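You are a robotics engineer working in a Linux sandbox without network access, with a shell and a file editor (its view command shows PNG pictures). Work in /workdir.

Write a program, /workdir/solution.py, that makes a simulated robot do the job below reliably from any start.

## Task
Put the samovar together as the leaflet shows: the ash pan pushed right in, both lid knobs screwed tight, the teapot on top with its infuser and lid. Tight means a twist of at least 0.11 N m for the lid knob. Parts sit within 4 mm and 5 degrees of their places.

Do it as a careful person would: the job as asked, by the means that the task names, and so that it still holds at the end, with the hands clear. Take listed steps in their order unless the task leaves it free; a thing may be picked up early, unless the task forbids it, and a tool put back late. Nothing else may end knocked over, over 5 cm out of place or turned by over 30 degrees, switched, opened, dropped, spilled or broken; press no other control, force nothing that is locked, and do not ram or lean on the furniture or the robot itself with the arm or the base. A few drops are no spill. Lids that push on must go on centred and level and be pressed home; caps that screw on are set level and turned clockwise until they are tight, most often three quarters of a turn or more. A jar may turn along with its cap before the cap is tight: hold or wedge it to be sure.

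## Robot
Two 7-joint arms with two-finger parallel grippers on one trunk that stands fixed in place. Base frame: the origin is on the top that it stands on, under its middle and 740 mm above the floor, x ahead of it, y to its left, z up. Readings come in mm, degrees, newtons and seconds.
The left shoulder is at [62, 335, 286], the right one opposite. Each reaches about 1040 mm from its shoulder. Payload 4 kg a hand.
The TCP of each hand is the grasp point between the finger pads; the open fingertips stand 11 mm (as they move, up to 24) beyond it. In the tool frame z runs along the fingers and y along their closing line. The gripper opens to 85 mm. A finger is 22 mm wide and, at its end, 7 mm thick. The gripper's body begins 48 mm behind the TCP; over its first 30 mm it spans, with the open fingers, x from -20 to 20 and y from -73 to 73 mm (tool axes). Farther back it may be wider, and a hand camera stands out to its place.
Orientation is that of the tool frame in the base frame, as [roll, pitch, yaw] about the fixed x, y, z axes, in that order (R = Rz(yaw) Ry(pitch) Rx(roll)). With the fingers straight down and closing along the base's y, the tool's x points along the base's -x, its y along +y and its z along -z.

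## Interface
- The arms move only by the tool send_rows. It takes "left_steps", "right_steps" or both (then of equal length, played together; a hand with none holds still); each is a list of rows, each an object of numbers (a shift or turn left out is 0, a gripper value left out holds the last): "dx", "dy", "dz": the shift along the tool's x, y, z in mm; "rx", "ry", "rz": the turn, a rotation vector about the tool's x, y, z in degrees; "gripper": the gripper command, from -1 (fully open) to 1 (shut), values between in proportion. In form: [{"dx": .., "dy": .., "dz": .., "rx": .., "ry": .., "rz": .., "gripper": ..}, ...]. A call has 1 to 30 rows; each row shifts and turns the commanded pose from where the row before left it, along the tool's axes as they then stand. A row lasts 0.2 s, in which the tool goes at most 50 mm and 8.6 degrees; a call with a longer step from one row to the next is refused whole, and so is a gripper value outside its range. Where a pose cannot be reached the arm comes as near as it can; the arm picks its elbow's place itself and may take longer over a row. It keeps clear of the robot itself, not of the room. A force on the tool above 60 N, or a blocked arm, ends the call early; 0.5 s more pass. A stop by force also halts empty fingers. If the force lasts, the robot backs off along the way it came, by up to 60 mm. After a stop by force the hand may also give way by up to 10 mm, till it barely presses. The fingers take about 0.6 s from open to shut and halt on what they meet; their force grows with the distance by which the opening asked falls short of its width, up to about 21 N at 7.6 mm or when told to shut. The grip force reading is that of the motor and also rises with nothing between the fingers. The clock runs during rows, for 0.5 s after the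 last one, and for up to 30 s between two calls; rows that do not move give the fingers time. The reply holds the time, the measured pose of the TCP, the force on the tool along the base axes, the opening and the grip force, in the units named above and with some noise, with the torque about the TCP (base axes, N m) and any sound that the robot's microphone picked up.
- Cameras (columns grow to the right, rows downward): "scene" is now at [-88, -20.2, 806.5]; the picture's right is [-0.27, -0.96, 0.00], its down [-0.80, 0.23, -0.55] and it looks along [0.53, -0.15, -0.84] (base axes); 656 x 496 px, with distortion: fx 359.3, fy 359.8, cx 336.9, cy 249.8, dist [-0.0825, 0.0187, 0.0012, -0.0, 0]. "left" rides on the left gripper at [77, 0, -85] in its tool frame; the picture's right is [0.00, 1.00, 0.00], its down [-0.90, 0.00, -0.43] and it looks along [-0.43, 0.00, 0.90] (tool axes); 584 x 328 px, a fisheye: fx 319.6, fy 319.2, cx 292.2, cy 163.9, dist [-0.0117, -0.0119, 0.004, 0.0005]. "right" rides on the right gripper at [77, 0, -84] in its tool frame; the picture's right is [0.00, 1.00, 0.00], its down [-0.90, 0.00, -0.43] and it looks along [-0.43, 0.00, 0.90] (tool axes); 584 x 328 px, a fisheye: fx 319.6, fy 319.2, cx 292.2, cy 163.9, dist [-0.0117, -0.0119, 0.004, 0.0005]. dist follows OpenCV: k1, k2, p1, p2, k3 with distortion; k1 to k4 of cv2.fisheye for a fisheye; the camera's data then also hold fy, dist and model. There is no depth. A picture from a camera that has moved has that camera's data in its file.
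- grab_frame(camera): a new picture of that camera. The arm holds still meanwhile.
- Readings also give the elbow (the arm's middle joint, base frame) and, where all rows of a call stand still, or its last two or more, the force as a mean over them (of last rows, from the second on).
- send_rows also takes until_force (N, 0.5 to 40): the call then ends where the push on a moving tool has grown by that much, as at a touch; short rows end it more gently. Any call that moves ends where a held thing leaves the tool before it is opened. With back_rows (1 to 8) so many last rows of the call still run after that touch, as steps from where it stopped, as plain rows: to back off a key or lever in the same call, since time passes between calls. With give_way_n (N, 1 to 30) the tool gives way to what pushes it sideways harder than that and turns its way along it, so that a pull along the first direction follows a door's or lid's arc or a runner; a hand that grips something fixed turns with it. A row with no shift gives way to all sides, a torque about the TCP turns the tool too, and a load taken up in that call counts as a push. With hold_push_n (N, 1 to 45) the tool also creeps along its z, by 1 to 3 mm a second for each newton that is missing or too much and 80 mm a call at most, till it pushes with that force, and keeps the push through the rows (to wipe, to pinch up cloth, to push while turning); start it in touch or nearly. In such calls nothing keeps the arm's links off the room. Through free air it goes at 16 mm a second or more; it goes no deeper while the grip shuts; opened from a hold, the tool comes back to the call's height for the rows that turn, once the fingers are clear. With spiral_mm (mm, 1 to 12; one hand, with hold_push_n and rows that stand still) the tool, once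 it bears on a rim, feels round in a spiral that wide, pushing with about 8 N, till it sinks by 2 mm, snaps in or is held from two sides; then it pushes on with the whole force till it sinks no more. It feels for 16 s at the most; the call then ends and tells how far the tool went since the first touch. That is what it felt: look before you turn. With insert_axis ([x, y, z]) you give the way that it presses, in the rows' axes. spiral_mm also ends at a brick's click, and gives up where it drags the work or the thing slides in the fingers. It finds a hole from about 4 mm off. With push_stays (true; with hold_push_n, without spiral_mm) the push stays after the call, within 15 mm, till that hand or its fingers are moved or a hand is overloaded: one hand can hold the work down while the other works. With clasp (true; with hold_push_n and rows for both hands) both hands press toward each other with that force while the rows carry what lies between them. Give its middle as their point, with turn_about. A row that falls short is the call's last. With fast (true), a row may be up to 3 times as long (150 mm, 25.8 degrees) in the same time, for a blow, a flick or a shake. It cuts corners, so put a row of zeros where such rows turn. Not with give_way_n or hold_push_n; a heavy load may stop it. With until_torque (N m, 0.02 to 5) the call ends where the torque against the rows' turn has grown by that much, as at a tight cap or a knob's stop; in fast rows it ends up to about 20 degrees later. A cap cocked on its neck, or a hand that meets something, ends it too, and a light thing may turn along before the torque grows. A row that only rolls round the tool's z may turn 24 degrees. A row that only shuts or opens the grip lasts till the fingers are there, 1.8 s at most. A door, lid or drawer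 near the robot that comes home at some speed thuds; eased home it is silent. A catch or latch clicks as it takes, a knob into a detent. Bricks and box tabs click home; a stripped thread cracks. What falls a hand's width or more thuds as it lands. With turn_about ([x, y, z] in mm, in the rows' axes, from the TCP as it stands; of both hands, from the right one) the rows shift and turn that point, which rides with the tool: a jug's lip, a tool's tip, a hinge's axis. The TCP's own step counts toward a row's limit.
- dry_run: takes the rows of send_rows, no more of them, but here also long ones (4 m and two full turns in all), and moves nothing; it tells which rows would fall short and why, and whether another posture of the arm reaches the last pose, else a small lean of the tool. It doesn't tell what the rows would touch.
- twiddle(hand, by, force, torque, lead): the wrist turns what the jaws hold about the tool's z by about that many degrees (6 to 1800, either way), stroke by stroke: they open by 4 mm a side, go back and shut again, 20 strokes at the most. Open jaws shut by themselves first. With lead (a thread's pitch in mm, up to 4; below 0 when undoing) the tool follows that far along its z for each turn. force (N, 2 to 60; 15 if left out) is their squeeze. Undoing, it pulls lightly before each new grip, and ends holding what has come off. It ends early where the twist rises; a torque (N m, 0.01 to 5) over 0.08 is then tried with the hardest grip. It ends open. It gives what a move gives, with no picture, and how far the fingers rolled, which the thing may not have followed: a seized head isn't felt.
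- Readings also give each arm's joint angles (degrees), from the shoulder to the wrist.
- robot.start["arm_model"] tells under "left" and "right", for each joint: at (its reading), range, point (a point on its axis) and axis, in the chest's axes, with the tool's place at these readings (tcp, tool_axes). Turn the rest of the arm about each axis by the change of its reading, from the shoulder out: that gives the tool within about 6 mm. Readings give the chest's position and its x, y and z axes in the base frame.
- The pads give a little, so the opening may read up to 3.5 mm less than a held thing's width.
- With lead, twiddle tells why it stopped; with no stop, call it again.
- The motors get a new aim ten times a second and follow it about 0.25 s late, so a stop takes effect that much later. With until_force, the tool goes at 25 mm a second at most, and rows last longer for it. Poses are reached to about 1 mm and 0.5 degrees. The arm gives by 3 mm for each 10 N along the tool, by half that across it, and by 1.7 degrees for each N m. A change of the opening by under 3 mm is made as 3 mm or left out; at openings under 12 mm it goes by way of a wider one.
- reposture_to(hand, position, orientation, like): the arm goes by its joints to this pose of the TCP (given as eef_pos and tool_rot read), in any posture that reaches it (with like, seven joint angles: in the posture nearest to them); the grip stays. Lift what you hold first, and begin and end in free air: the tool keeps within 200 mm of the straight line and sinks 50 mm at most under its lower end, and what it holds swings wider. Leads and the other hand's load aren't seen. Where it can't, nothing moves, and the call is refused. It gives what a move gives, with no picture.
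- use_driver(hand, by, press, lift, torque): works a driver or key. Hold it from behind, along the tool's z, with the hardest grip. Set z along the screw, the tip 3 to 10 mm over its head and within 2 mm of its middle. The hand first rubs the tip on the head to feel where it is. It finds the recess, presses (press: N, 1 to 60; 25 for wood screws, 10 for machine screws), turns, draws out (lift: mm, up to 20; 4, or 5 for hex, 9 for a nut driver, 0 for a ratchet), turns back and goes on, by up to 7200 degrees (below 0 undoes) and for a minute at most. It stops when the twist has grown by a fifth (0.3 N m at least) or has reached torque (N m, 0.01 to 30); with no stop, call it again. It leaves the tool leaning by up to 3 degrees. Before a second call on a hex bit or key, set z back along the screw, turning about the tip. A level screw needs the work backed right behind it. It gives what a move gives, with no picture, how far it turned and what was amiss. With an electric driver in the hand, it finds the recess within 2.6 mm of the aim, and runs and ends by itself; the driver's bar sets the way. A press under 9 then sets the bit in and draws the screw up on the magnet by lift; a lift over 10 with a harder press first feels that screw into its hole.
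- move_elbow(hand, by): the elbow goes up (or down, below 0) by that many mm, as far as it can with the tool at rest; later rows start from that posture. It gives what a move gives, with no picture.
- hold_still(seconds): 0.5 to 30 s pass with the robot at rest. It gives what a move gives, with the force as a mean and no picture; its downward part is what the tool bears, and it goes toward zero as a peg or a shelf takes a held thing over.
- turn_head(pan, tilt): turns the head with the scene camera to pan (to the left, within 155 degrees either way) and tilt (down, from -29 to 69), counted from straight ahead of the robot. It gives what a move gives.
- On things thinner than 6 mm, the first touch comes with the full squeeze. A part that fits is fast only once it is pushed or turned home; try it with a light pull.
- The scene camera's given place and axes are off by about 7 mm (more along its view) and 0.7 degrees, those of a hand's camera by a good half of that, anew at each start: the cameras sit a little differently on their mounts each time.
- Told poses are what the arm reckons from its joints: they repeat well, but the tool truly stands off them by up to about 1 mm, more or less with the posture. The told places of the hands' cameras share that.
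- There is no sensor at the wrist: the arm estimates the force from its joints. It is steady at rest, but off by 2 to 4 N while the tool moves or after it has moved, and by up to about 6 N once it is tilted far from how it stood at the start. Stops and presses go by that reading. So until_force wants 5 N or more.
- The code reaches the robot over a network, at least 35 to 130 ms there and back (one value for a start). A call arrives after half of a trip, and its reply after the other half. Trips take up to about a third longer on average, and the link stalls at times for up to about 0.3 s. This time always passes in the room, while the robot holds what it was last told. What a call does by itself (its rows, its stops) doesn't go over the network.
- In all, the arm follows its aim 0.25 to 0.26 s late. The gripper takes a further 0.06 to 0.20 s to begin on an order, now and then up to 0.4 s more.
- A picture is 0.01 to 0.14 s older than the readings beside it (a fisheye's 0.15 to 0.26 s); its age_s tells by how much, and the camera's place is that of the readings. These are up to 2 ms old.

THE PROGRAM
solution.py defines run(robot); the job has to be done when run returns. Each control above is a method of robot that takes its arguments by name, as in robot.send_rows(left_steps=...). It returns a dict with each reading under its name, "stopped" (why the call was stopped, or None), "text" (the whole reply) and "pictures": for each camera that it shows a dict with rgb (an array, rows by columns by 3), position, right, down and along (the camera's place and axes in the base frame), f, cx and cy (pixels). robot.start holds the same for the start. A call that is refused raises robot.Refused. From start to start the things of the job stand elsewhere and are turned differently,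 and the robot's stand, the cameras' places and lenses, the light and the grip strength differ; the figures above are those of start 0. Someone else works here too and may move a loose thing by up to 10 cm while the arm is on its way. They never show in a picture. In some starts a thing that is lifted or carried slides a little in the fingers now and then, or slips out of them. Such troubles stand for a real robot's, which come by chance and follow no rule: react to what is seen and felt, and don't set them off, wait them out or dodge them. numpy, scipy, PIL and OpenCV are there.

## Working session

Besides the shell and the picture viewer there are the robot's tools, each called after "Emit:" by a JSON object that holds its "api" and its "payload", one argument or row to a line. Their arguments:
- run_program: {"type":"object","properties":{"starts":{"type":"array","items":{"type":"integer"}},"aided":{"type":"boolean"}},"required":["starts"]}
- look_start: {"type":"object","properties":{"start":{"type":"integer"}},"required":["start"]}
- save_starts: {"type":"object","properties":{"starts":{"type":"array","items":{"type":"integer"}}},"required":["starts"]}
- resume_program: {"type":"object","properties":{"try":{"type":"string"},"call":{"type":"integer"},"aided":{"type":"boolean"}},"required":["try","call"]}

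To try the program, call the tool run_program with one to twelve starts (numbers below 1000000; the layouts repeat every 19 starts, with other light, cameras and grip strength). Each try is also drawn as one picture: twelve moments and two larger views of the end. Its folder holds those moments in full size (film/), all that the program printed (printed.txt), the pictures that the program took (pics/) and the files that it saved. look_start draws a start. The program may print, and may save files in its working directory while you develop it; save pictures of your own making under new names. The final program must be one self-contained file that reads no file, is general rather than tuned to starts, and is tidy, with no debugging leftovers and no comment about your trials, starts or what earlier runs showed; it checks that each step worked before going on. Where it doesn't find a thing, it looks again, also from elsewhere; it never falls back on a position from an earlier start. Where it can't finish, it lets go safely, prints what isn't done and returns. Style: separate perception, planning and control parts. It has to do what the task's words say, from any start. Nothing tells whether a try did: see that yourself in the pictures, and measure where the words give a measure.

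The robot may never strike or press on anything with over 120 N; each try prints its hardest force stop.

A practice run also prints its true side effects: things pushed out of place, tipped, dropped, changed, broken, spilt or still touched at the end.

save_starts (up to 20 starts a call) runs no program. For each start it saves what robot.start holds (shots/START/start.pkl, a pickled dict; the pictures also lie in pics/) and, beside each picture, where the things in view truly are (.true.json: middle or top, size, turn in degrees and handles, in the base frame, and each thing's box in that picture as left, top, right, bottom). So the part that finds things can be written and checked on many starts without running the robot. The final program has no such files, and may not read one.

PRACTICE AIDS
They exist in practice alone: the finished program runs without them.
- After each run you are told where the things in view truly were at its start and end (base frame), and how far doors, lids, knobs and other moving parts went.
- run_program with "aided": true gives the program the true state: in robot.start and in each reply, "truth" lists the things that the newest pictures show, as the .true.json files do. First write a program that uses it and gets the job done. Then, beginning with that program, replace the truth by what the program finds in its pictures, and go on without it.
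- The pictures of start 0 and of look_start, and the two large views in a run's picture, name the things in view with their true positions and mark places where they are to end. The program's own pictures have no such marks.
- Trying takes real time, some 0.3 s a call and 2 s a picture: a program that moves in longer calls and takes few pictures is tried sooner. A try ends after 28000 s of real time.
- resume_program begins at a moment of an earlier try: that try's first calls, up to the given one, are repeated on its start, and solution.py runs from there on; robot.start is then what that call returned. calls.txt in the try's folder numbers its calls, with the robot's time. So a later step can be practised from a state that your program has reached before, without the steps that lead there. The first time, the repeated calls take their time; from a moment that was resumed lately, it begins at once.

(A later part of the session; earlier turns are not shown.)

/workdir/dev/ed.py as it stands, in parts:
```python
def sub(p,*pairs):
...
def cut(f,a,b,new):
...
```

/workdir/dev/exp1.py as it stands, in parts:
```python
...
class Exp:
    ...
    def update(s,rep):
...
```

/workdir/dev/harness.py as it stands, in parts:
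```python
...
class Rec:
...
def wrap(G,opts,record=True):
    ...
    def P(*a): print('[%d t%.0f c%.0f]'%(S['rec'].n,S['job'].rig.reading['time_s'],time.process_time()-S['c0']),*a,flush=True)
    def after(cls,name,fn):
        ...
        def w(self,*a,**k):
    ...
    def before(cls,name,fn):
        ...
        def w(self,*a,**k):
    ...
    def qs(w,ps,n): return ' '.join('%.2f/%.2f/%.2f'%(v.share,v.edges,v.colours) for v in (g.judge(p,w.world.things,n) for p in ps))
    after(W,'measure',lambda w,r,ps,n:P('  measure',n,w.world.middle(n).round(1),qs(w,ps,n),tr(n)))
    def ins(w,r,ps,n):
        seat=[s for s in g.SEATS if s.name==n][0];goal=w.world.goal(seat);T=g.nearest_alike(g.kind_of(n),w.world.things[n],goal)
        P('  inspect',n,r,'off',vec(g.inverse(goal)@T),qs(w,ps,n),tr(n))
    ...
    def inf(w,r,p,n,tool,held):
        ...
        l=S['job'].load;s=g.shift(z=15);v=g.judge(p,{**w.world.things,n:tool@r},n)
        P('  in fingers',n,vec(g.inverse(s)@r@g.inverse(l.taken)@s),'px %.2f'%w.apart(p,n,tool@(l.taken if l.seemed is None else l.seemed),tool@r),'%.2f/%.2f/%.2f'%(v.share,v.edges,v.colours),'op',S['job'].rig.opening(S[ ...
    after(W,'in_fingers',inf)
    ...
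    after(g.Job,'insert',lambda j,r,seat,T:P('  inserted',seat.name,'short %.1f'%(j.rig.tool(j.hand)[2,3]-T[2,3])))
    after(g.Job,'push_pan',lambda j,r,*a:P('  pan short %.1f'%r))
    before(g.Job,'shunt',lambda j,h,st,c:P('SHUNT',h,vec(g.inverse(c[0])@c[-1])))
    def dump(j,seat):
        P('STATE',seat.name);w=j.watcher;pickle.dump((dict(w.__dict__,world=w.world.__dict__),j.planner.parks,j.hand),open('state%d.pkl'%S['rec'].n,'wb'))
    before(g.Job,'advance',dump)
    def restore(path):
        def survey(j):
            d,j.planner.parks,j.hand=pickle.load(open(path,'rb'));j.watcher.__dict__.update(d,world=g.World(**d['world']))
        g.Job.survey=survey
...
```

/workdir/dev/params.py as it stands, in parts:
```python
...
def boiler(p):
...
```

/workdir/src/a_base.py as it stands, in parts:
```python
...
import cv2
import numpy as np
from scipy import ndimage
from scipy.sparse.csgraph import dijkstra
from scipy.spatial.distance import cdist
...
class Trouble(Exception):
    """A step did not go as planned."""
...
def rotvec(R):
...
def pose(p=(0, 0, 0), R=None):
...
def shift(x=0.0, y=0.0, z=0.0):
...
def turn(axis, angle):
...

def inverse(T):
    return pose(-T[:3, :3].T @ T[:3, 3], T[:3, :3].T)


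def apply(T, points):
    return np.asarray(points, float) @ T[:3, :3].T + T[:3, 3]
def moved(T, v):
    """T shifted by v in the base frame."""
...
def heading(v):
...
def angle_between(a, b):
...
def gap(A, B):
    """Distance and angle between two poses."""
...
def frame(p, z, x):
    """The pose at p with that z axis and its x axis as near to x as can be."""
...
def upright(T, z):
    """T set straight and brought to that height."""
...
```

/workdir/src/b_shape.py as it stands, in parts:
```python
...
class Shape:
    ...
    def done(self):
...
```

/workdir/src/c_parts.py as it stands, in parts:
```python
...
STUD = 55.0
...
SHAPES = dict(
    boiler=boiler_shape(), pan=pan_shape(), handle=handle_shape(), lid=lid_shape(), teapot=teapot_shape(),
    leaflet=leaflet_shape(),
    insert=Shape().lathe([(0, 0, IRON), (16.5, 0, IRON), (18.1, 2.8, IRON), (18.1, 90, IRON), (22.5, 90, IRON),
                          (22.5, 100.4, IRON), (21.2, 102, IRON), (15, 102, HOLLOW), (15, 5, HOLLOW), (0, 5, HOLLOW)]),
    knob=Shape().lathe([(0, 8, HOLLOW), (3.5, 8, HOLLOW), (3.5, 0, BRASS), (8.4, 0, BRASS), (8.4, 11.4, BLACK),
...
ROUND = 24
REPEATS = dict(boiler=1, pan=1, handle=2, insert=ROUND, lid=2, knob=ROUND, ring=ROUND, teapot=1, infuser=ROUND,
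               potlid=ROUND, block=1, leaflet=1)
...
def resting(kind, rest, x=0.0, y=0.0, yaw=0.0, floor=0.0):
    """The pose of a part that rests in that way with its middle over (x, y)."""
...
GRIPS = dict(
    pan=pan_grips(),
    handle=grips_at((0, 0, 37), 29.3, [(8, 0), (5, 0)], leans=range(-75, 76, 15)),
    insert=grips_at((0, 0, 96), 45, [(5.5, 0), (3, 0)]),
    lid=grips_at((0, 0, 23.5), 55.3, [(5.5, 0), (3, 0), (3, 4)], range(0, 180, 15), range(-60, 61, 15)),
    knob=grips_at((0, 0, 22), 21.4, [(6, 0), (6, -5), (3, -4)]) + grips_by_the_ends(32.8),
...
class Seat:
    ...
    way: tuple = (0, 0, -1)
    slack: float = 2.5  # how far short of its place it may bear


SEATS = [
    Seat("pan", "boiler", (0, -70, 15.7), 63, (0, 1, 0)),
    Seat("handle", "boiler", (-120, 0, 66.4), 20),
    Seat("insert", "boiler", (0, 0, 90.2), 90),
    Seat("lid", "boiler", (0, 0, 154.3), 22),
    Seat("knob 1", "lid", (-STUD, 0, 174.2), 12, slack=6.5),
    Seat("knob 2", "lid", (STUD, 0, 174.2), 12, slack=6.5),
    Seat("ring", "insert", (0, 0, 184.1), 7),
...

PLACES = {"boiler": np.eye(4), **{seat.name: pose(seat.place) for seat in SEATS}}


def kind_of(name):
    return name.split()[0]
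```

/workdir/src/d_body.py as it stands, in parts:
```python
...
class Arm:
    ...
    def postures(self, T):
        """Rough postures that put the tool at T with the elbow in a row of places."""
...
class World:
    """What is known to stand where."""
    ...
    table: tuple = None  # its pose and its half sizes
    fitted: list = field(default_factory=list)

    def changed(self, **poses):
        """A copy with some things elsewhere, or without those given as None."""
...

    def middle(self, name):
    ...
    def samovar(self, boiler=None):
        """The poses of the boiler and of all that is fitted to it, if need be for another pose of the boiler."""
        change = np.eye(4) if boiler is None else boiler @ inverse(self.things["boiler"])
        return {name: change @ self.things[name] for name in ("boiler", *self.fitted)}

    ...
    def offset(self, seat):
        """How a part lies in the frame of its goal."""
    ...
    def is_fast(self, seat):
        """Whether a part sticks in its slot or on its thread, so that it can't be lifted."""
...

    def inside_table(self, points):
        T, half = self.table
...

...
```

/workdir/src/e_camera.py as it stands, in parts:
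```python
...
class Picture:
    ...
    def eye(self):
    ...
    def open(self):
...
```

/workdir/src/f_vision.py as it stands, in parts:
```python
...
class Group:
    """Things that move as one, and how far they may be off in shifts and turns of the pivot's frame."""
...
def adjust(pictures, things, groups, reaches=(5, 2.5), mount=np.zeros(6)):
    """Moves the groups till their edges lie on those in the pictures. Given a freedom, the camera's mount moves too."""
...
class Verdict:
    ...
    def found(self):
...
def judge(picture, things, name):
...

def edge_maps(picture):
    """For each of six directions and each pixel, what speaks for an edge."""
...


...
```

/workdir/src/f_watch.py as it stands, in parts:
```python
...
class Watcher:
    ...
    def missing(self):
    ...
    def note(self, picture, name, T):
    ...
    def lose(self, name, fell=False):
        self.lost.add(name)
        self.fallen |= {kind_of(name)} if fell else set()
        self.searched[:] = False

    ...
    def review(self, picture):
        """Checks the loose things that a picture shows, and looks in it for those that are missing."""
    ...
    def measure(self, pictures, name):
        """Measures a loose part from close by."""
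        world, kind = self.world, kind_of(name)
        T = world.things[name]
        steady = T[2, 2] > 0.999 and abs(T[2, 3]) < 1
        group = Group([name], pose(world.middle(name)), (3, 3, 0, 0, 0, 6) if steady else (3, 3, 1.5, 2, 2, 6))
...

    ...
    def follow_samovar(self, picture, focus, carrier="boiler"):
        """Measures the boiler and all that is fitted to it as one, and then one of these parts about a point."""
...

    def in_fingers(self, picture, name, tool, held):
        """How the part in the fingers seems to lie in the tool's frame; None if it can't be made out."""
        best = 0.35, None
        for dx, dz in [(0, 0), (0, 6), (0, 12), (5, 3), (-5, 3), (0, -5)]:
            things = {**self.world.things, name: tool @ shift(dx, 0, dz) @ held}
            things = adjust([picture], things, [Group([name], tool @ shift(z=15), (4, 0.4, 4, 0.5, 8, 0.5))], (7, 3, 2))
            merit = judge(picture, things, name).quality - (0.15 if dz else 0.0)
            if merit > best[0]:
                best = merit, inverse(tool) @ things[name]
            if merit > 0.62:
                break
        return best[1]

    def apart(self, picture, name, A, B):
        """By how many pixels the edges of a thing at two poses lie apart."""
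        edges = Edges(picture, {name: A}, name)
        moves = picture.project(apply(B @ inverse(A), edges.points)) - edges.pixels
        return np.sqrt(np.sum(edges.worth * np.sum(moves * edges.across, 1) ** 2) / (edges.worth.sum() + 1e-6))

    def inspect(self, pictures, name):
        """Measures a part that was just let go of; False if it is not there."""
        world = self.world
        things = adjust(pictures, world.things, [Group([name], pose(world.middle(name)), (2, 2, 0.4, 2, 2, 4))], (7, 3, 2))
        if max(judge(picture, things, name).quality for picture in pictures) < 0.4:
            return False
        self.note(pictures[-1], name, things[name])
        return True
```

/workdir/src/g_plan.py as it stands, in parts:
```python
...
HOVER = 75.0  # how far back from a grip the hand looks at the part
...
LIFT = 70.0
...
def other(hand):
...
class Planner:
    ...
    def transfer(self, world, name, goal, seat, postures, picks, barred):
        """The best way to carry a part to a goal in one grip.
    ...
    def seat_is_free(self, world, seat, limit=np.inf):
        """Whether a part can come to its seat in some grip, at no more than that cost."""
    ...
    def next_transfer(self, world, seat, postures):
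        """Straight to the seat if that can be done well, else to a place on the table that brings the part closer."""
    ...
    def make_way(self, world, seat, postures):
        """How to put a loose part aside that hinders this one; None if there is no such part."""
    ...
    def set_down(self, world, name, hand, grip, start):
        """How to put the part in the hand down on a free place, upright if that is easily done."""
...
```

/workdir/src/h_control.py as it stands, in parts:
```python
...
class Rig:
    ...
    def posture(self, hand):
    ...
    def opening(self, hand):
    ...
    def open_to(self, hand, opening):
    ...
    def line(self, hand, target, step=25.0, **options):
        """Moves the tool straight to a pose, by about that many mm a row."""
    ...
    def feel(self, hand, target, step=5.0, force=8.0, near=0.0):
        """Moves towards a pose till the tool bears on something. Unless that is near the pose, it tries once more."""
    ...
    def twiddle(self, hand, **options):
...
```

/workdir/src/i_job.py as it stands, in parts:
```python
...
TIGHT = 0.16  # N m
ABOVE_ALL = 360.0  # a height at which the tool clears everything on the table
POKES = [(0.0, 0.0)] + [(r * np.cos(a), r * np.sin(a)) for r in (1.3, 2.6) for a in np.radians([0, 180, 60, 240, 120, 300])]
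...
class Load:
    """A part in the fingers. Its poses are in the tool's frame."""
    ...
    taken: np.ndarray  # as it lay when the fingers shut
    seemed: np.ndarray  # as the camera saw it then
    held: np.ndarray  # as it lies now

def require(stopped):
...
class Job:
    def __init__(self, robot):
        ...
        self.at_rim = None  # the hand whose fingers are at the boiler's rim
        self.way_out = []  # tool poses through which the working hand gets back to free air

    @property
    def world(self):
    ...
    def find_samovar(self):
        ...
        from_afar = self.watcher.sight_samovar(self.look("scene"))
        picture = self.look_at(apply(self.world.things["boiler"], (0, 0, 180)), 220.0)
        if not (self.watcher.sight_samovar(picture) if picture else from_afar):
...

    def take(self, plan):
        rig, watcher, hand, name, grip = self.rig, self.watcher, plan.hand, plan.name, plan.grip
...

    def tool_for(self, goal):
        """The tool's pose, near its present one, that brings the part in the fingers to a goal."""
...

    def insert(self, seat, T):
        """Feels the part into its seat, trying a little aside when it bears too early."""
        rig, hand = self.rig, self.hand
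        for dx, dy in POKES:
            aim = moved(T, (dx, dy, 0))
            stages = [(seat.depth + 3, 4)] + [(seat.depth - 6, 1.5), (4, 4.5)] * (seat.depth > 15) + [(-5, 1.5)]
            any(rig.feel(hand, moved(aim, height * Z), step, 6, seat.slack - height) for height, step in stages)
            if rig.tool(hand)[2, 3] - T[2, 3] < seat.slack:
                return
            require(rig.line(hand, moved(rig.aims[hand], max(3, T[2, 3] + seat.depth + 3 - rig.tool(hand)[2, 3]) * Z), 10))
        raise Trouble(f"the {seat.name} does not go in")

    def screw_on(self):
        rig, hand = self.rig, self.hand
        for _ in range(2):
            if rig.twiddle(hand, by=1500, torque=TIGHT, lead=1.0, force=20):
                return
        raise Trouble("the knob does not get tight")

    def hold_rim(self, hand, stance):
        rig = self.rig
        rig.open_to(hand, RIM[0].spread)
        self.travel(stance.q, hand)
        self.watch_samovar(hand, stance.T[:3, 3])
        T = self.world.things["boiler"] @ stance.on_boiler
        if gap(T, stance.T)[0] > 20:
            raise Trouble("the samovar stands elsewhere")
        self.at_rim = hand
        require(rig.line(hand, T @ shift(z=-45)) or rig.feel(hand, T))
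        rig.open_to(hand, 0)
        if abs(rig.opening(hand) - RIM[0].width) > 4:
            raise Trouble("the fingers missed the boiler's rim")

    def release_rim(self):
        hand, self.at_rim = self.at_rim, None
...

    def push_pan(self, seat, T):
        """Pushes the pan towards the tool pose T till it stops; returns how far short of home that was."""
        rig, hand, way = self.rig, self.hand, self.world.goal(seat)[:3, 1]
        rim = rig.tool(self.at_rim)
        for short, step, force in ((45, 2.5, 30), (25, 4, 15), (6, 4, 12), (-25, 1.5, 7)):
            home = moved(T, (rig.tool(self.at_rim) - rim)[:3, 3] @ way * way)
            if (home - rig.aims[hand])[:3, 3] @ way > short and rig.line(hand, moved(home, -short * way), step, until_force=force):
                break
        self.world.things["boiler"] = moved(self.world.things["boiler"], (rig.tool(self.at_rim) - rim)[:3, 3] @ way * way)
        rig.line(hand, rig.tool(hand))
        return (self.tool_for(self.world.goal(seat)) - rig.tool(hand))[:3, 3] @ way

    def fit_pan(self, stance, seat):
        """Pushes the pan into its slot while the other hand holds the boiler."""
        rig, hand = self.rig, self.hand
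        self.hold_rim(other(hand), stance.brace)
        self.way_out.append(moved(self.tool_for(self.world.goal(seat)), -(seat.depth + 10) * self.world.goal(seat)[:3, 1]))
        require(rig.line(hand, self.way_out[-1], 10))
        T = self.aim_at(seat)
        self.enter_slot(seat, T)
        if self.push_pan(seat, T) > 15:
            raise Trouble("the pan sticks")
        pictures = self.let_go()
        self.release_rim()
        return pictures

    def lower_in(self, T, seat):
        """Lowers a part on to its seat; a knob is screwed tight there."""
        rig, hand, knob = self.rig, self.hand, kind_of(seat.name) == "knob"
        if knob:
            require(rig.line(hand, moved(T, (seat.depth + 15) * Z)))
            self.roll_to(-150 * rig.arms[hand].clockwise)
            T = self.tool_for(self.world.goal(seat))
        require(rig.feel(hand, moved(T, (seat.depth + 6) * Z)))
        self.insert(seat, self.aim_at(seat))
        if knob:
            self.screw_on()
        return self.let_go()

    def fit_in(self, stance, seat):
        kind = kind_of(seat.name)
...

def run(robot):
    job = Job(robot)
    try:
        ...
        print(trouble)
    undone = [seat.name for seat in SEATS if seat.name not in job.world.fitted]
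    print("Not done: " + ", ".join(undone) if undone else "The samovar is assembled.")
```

```bash
cd /workdir
cat > /tmp/e.py <<'E'
from ed import *
sub('a_base.py',('''def inverse(T):
    return pose(-T[:3, :3].T @ T[:3, 3], T[:3, :3].T)


''',''),('''import numpy as np
''','''import numpy as np
from numpy.linalg import inv as inverse
'''))
sub('c_parts.py',
('    slack: float = 2.5  # how far short of its place it may bear','    thread: float = 0.0  # how far it is screwed on after it bears'),
('(-STUD, 0, 174.2), 12, slack=6.5','(-STUD, 0, 174.2), 12, thread=3.9'),
('(STUD, 0, 174.2), 12, slack=6.5','(STUD, 0, 174.2), 12, thread=3.9'),
(''']


PLACES = {"boiler": np.eye(4), **{seat.name: pose(seat.place) for seat in SEATS}}
''',''']
SEAT_OF = {seat.name: seat for seat in SEATS}
PLACES = {"boiler": np.eye(4), **{seat.name: pose(seat.place) for seat in SEATS}}
'''))
sub('d_body.py',('''    def inside_table(self, points):''','''    def turn_lid_with(self, seat):
        """Turns the lid and its knobs to where this knob was seen."""
        lid = self.things["lid"]
        was, seen = (heading(T[:3, 3] - lid[:3, 3]) for T in (self.goal(seat), self.things[seat.name]))
        self.things["lid"] = lid @ turn(Z, seen - was)
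        self.things.update({each.name: self.goal(each) for each in SEATS if each.thread and each.name in self.fitted and each != seat})

    def top(self):
        """The top of the samovar."""
        height = max(apply(T, SHAPES[kind_of(name)].skin)[:, 2].max() for name, T in self.samovar().items())
        return apply(self.things["boiler"], height * Z)

    def inside_table(self, points):'''))
sub('f_vision.py',('''def edge_maps(picture):''','''def best_fit(pictures, things, name, trials, enough=1.0):
    """Fits a thing from several starts, each with a handicap, a pose and a group; returns the best merit and its pose."""
    best = -1.0, None
    for handicap, T, group in trials:
        if best[0] < enough - handicap:
            fitted = adjust(pictures, {**things, name: T}, [group], (7, 3, 2))
            verdicts = [judge(picture, fitted, name) for picture in pictures]
            merit = np.average([each.quality for each in verdicts], weights=[each.share + 1e-3 for each in verdicts]) - handicap
            best = max(best, (merit, fitted[name]), key=lambda found: found[0])
    return best


def edge_maps(picture):'''))
s=open('/workdir/src/f_watch.py').read();i=s.index('    def in_fingers(')
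open('/workdir/src/f_watch.py','w').write(s[:i]+'''    def in_fingers(self, picture, name, tool, held):
        """How the part in the fingers lies in the tool's frame, given that it may have sunk or swung between them."""
        pads, T = frame(apply(tool, 15 * Z), tool[:3, 1], -Z), tool @ held
        sunk, swung = (Group([name], pads, (4, 0, 0.4, 0, 0, angle)) for angle in (0, 8))
        trials = [(0.1 * bool(drop), moved(T, drop * pads[:3, 0]), sunk) for drop in (0, 5, 10, 15, -5)]
        trials += [(0.15 + 0.05 * bool(drop or angle), pads @ shift(drop) @ turn(Z, angle) @ inverse(pads) @ T, swung)
                   for drop in (0, 6) for angle in (0, 12, -12, 25, -25)]
        merit, seen = best_fit([picture], self.world.things, name, trials, 0.8)
        return inverse(tool) @ seen if merit > 0.35 else held

    def inspect(self, pictures, seat):
        """Measures a part at its seat, level if that explains the pictures; False if it is not there."""
        world, name = self.world, seat.name
        goal, pivot = world.goal(seat), pose(world.middle(name))
        T, level = upright(world.things[name], goal[2, 3]), Group([name], pivot, (2, 2, 0, 0, 0, 4))
        if name == "pan":
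            starts = [goal @ shift(y=-out) for out in range(0, 60, 6)]
        elif REPEATS[kind_of(name)] < ROUND:
            starts = [T @ turn(Z, sign * yaw) for yaw in (4, 8, 13, 20) for sign in (1, -1)]
        else:
            starts = [goal]
        merit, T = best_fit(pictures, world.things, name, [(0.0, T, level)] + [(0.03, each, level) for each in starts], 0.85)
        anyhow = Group([name], pivot, (2, 2, 2, 4, 4, 4))
        askew = best_fit(pictures, world.things, name, [(0.15, each, anyhow) for each in (T, moved(goal, 5 * Z), world.things[name])], 0.85)
        merit, T = max((merit, T), askew, key=lambda found: found[0])
        if merit > 0.3:
            self.note(pictures[-1], name, T)
        return merit > 0.3
''')
sub('f_watch.py',('''        self.lost.add(name)
''','''        self.lost.add(name)
        self.world.fitted.discard(name)
'''))
sub('d_body.py',('''    fitted: list = field(default_factory=list)''','''    fitted: set = field(default_factory=set)  # the parts that are at their seats'''),
('''for name in ("boiler", *self.fitted)}''','''for name in ("boiler", *sorted(self.fitted))}'''))
sub('i_job.py',('''    seemed: np.ndarray  # as the camera saw it then
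''',''),
('''ABOVE_ALL = 360.0''','''TOLERANCE = 3.2, 3.6  # how far a part may seem to sit from its place, in mm and degrees
SLACK = 2.5  # how much sooner or later than expected a part may bear on its seat
ABOVE_ALL = 360.0'''),
('''        self.way_out = []  # tool poses through which the working hand gets back to free air
''','''        self.way_out = []  # tool poses through which the working hand gets back to free air
        self.done = []  # the parts that were found to sit as they should
'''),
('''self.look_at(apply(self.world.things["boiler"], (0, 0, 180)), 220.0)''','''self.look_at(self.world.top(), 200.0)'''))
cut('i_job.py','    def take(self, plan):','    def tool_for(','''    def grasp(self, plan):
        rig, watcher, hand, name, grip = self.rig, self.watcher, plan.hand, plan.name, plan.grip
        self.use(hand)
        rig.open_to(hand, grip.spread)
        self.travel(plan.pick.q)
        pictures = [self.look()]
        watcher.review(pictures[0])
        T = self.grip_pose(plan)
        self.way_out = [T @ shift(z=-HOVER)]
        require(rig.line(hand, T @ shift(z=-50)) or rig.feel(hand, T @ shift(z=-28)))
        pictures.append(self.look())
        watcher.measure(pictures, name)
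        T = self.grip_pose(plan)
        require(rig.line(hand, T @ shift(z=-20)) or rig.feel(hand, T))
        rig.open_to(hand, 0)
        if abs(rig.opening(hand) - grip.width) > 4:
            rig.open_to(hand, grip.spread)
            watcher.lose(name, fell=True)
            raise Trouble(f"the fingers missed the {name}")
        off = inverse(rig.tool(hand)) @ T
        held = shift(off[0, 3], 0, off[2, 3]) @ turn(Y, rotvec(off[:3, :3])[1]) @ inverse(grip.T)
        self.load, self.way_out = Load(name, grip, held, held), []
        self.world.fitted.discard(name)

    def take(self, plan):
        rig, hand = self.rig, plan.hand
        height = max(LIFT, SEAT_OF[plan.name].depth + 10) if plan.name in self.world.fitted else LIFT
        self.grasp(plan)
        self.way_out = [moved(rig.aims[hand], height * Z)]
        require(rig.line(hand, moved(rig.aims[hand], 15 * Z), 5) or rig.line(hand, self.way_out[0]))
        self.way_out = []

    def check_load(self, picture):
        """Finds out whether the part is still in the fingers, and how it lies there."""
        load, tool = self.load, self.rig.tool(self.hand)
        if self.rig.opening(self.hand) < 5:
            raise Trouble(f"the {load.name} slipped out")
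        if not load.grip.blind:
            held = self.watcher.in_fingers(picture, load.name, tool, load.held)
            load.held = held if max(gap(held, load.taken)) > 2 else load.taken
            self.world.things[load.name] = tool @ load.held

''')
cut('i_job.py','    def insert(self, seat, T):','    def hold_rim(','''    def insert(self, seat, T):
        """Feels the part into its seat, trying a little aside when it bears too soon."""
        rig, hand = self.rig, self.hand
        for dx, dy in POKES:
            aim = moved(T, (dx, dy, 0))
            stages = [(seat.depth + 3, 4)] + [(seat.depth - 6, 1.5), (4, 4.5)] * (seat.depth > 15) + [(seat.thread - 6, 1.5)]
            any(rig.feel(hand, moved(aim, height * Z), step, 6, seat.thread + SLACK - height) for height, step in stages)
            short = rig.tool(hand)[2, 3] - T[2, 3] - seat.thread
            if abs(short) < SLACK:
                return
            require(rig.line(hand, moved(rig.aims[hand], max(3, seat.depth + 3 - seat.thread - short) * Z), 10))
            if short < 0:
                break
        raise Trouble(f"the {seat.name} does not find its seat")

    def screw_on(self, seat, least=0.0):
        """Screws the knob tight, which takes that many degrees at least, and turns back the lid that has come along."""
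        rig, hand, rolled, stopped = self.rig, self.hand, 0.0, None
        true_lid = pose(self.world.things["lid"][:3, 3], self.world.things["boiler"][:3, :3])
        stud = self.tool_for(self.world.changed(lid=true_lid).goal(seat))[:3, 3]
        while not stopped and rolled < 3000:
            stopped = rig.twiddle(hand, by=1200, torque=TIGHT, lead=1.0, force=20)
            rolled += max(rig.reading["fingers rolled"], 30)
        if "torque asked for" not in (stopped or ""):
            raise Trouble(f"the knob does not get tight: {stopped}")
        if rolled < least:
            rig.twiddle(hand, by=-rolled - 200, lead=-1.0, force=40)
            rig.open_to(hand, 0)
            self.back_out()
            raise Trouble("the knob binds")
        rig.open_to(hand, 0)
        rig.line(hand, moved(rig.aims[hand], (stud - rig.tool(hand)[:3, 3]) * (1, 1, 0)), 1.0, until_force=8)

''')
cut('i_job.py','    def push_pan(','def run(robot)','''    def push_pan(self, seat, T):
        """Pushes the pan towards the tool pose T till it stops."""
        rig, hand, way = self.rig, self.hand, self.world.goal(seat)[:3, 1]
        rim = rig.tool(self.at_rim)
        stages = [(45, 2.5, 30), (25, 4, 15), (6, 4, 12), (-25, 1.5, 8)]
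        stages = [stage for stage in stages if (T - rig.aims[hand])[:3, 3] @ way > stage[0] + 5]
        for i, (short, step, force) in enumerate(stages):
            home = moved(T, (rig.tool(self.at_rim) - rim)[:3, 3] @ way * way)
            if rig.line(hand, moved(home, -short * way), step, until_force=force if i else 26):
                break
        self.world.things["boiler"] = moved(self.world.things["boiler"], (rig.tool(self.at_rim) - rim)[:3, 3] @ way * way)
        rig.line(hand, rig.tool(hand))
        if (self.tool_for(self.world.goal(seat)) - rig.tool(hand))[:3, 3] @ way > TOLERANCE[0]:
            raise Trouble("the pan sticks")

    def fit_pan(self, stance, seat):
        """Pushes the pan into its slot while the other hand holds the boiler."""
        rig, hand = self.rig, self.hand
        self.hold_rim(other(hand), stance.brace)
        self.way_out.append(moved(self.tool_for(self.world.goal(seat)), -(seat.depth + 10) * self.world.goal(seat)[:3, 1]))
        require(rig.line(hand, self.way_out[-1], 10))
        T = self.aim_at(seat)
        self.enter_slot(seat, T)
        self.push_pan(seat, T)

    def lower_in(self, T, seat):
        """Lowers a part on to its seat; a knob is screwed tight there."""
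        rig, hand = self.rig, self.hand
        if seat.thread:
            if angle_between(T[:3, 2], -Z) > 3:
                raise Trouble("the knob has tilted in the fingers")
            require(rig.line(hand, moved(T, (seat.depth + 15) * Z)))
            self.roll_to(-150 * rig.arms[hand].clockwise)
            T = self.tool_for(self.world.goal(seat))
        require(rig.feel(hand, moved(T, (seat.depth + 6) * Z)))
        self.insert(seat, self.aim_at(seat))
        if seat.thread:
            self.screw_on(seat, 500)

    def fit_in(self, stance, seat):
        self.travel(stance.q)
        self.way_out = [self.rig.aims[self.hand]]
        T = self.aim_at(seat)
        if gap(T, stance.T)[0] > 40:
            raise Trouble("the samovar stands elsewhere")
        if seat.name == "pan":
            self.fit_pan(stance, seat)
        else:
            self.lower_in(T, seat)
        self.confirm(seat, self.let_go())

    def drive_home(self, seat):
        """Takes hold of the pan or a knob where it sits, and pushes or screws it on."""
        plan = self.planner.transfer(self.world, seat.name, self.world.goal(seat), seat, self.rig.postures(), {}, set())
        if not plan:
            raise Trouble(f"the {seat.name} is out of reach")
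        self.grasp(plan)
        if seat.thread:
            self.screw_on(seat)
        else:
            self.hold_rim(other(plan.hand), plan.place.brace)
            self.push_pan(seat, moved(self.rig.aims[plan.hand], -self.world.offset(seat)[1, 3] * self.world.goal(seat)[:3, 1]))
        self.confirm(seat, self.let_go())

    def sits_right(self, seat, pictures):
        """Measures a part at its seat, and tells whether it and the part that carries it are in their places."""
        self.world.fitted.discard(seat.name)
        try:
            self.watcher.follow_samovar(pictures[-1], self.world.goal(seat)[:3, 3], seat.on)
        finally:
            self.world.fitted.add(seat.name)
        self.watcher.measure(pictures, seat.name)
        seats = [seat, SEAT_OF["lid"]] if seat.thread else [seat]
        return all(np.less(gap(self.world.offset(each), np.eye(4)), TOLERANCE).all() for each in seats)

    def confirm(self, seat, pictures):
        self.release_rim()
        if not self.sits_right(seat, pictures):
            raise Trouble(f"the {seat.name} does not sit right")
        self.done.append(seat.name)

    def note_drop(self):
        """Notes that the part has left the fingers: into its seat, or else to somewhere on the table."""
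        name, world, self.load = self.load.name, self.world, None
        seat, place = SEAT_OF[name], world.things[name][:2, 3]
        if seat.on in world.samovar() and np.linalg.norm(world.goal(seat)[:2, 3] - place) < 15:
            world.things[name] = upright(world.things[name], seat.place[2])
            world.fitted.add(name)
        else:
            world.things[name] = resting(kind_of(name), (0, 0), *place)
            self.watcher.lose(name, fell=True)

    def recover(self, seat):
        """Gets the hands back to free air and empties them."""
        rig, hand, load = self.rig, self.hand, self.load
        if load:
            self.world.things[load.name] = rig.tool(hand) @ load.held
            if load.name == seat.name and self.world.is_fast(seat):
                self.world.fitted.add(seat.name)
                self.let_go()
            elif rig.opening(hand) < 5:
                self.note_drop()
        self.back_out()
        self.release_rim()
        if "boiler" in self.watcher.lost:
            self.find_samovar()
        if self.load:
            self.use(hand)
            load.grip = replace(load.grip, T=inverse(load.held))
            stance = self.planner.set_down(self.world, load.name, hand, load.grip, rig.posture(hand))
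            if not stance:
                raise Trouble(f"there is no place to put the {load.name} down")
            self.put_down(stance)

    def locate(self, name):
        """Makes sure that it is known where the things on the table lie, this part above all."""
        watcher = self.watcher
        watcher.review(self.look("scene"))
        for each in watcher.missing():
            self.search(each, 12 if each == name else 2)
        if name in watcher.missing():
            watcher.lose(name, fell=True)
            raise Trouble(f"the {name} is nowhere to be seen")

    def look_twice_at(self, point):
        """Takes two close pictures of a point from different sides."""
        picture = self.look_at(point, 100.0)
        if not picture:
            raise Trouble("no camera gets close enough")
        self.hand = picture.camera
        angle = self.rig.posture(self.hand)[6]
        self.roll_to(angle - np.copysign(110, angle))
        return [picture, self.look()]

    def advance(self, seat):
        """Does one step towards getting a part on its seat."""
        name = seat.name
        if name in self.world.fitted:
            right = self.sits_right(seat, self.look_twice_at(apply(self.world.things[name], GRIPS[kind_of(name)][0].T[:3, 3])))
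            if self.world.is_fast(seat):
                return self.drive_home(seat)
            if right:
                return self.done.append(name)
        self.locate(name)
        question = self.world, seat, self.rig.postures()
        if name == "pan" and not self.planner.seat_is_free(self.world, seat, 88):
            shunt = self.planner.shunt(*question, 72)
            if shunt:
                return self.shunt(*shunt)
        plan = self.planner.next_transfer(*question) or self.planner.make_way(*question)
        if not plan:
            for picture in self.look_twice_at(self.world.middle(name)):
                self.watcher.review(picture)
            raise Trouble(f"there is no way to bring the {name} to its seat")
        self.take(plan)
        return self.fit_in(plan.place, seat) if plan.seated else self.put_down(plan.place)

    def fit(self, seat):
        for _ in range(12):
            try:
                self.recover(seat)
                self.advance(seat)
            except Trouble as trouble:
                print(f"{seat.name}: {trouble}")
            if seat.name in self.done:
                return
        raise Trouble(f"the {seat.name} could not be fitted")

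    def assemble(self):
        self.survey()
        for seat in SEATS:
            self.fit(seat)
        self.use(other(self.hand))


''')
sub('i_job.py',('if seat.name not in job.world.fitted]','if seat.name not in job.done]'))
sub('f_watch.py',('''        """Measures a loose part from close by."""
        world, kind = self.world, kind_of(name)
        T = world.things[name]
''','''        """Measures a part from close by."""
        world, kind = self.world, kind_of(name)
        if name in world.fitted:
            return self.inspect(pictures, SEAT_OF[name])
        T = world.things[name]
'''),
('''        if merit > 0.3:
            self.note(pictures[-1], name, T)
        return merit > 0.3
''','''        if merit < 0.3:
            self.lose(name, fell=True)
            raise Trouble(f"the {name} is not at its seat")
        self.note(pictures[-1], name, T)
        if seat.thread and world.is_fast(seat):
            world.turn_lid_with(seat)
'''),('level if that explains the pictures; False if it is not there.','as level if that explains the pictures.'))
sub('/workdir/dev/harness.py',
('''    def ins(w,r,ps,n):
        seat=[s for s in g.SEATS if s.name==n][0];goal''','''    def ins(w,r,ps,seat):
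        n=seat.name;goal'''),
("""lambda w,r,ps,n:P('  measure'""","""lambda w,r,ps,n:n in w.world.fitted or P('  measure'"""),
("""'px %.2f'%w.apart(p,n,tool@(l.taken if l.seemed is None else l.seemed),tool@r),""",""),
("""lambda j,r,*a:P('  pan short %.1f'%r))""","""lambda j,r,seat,T:P('  pan short %.1f'%((j.tool_for(j.world.goal(seat))-j.rig.tool(j.hand))[:3,3]@j.world.goal(seat)[:3,1])))"""),
("""j.planner.parks,j.hand),open(""","""j.planner.parks,j.hand,j.done),open("""),
("""d,j.planner.parks,j.hand=pickle.load(open(path,'rb'));j.watcher.__dict__.update(d,world=g.World(**d['world']))""",
"""d,j.planner.parks,j.hand,*x=pickle.load(open(path,'rb'));j.watcher.__dict__.update(d,world=g.World(**d['world']));j.done=x[0] if x else list(j.world.fitted);j.world.fitted=set(j.world.fitted)
            for n,T in j.world.things.items(): j.world.things[n]=g.pose(T[:3,3],g.Rotation.from_matrix(T[:3,:3]).as_matrix())"""),
("""    def run(robot):
""","""    def case(kind):
        def f(w,ps,*a):
            if record: pickle.dump((kind,[p.n for p in (ps if isinstance(ps,list) else [ps])],a,dict(w.__dict__,world=dict(w.world.__dict__),spots=None,searched=None)),S.setdefault('cases',None) or S.__setitem__('cases',open('cases.pkl','wb')) or S['cases']);S['cases'].flush()
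        before(W,kind,f)
    for k in ('in_fingers','measure','follow_samovar','review','sight_samovar'): case(k)
    after(W,'picture',lambda w,r,*a:setattr(r,'n',S['rec'].n))
    def run(robot):
"""))
E
dev/py /tmp/e.py; python3 dev/build.py dev; python3 -c "import solution"
```

```text
2519 lines
```

```bash
cd /workdir && wc -l src/*.py && ls runs | tail -20
```

```text
   104 src/a_base.py
   158 src/b_shape.py
   234 src/c_parts.py
   201 src/d_body.py
   219 src/e_camera.py
   335 src/f_vision.py
   229 src/f_watch.py
   388 src/g_plan.py
    93 src/h_control.py
   556 src/i_job.py
  2517 total
006_start17
007_start9
008_start4
009_start4
010_start4
011_start4
012_start4
013_start2
013_start4
014_start2
015_start2
016_start2
017_start13
018_start11
018_start8
019_start11
020_start11
020_start2
020_start4
020_start8
```

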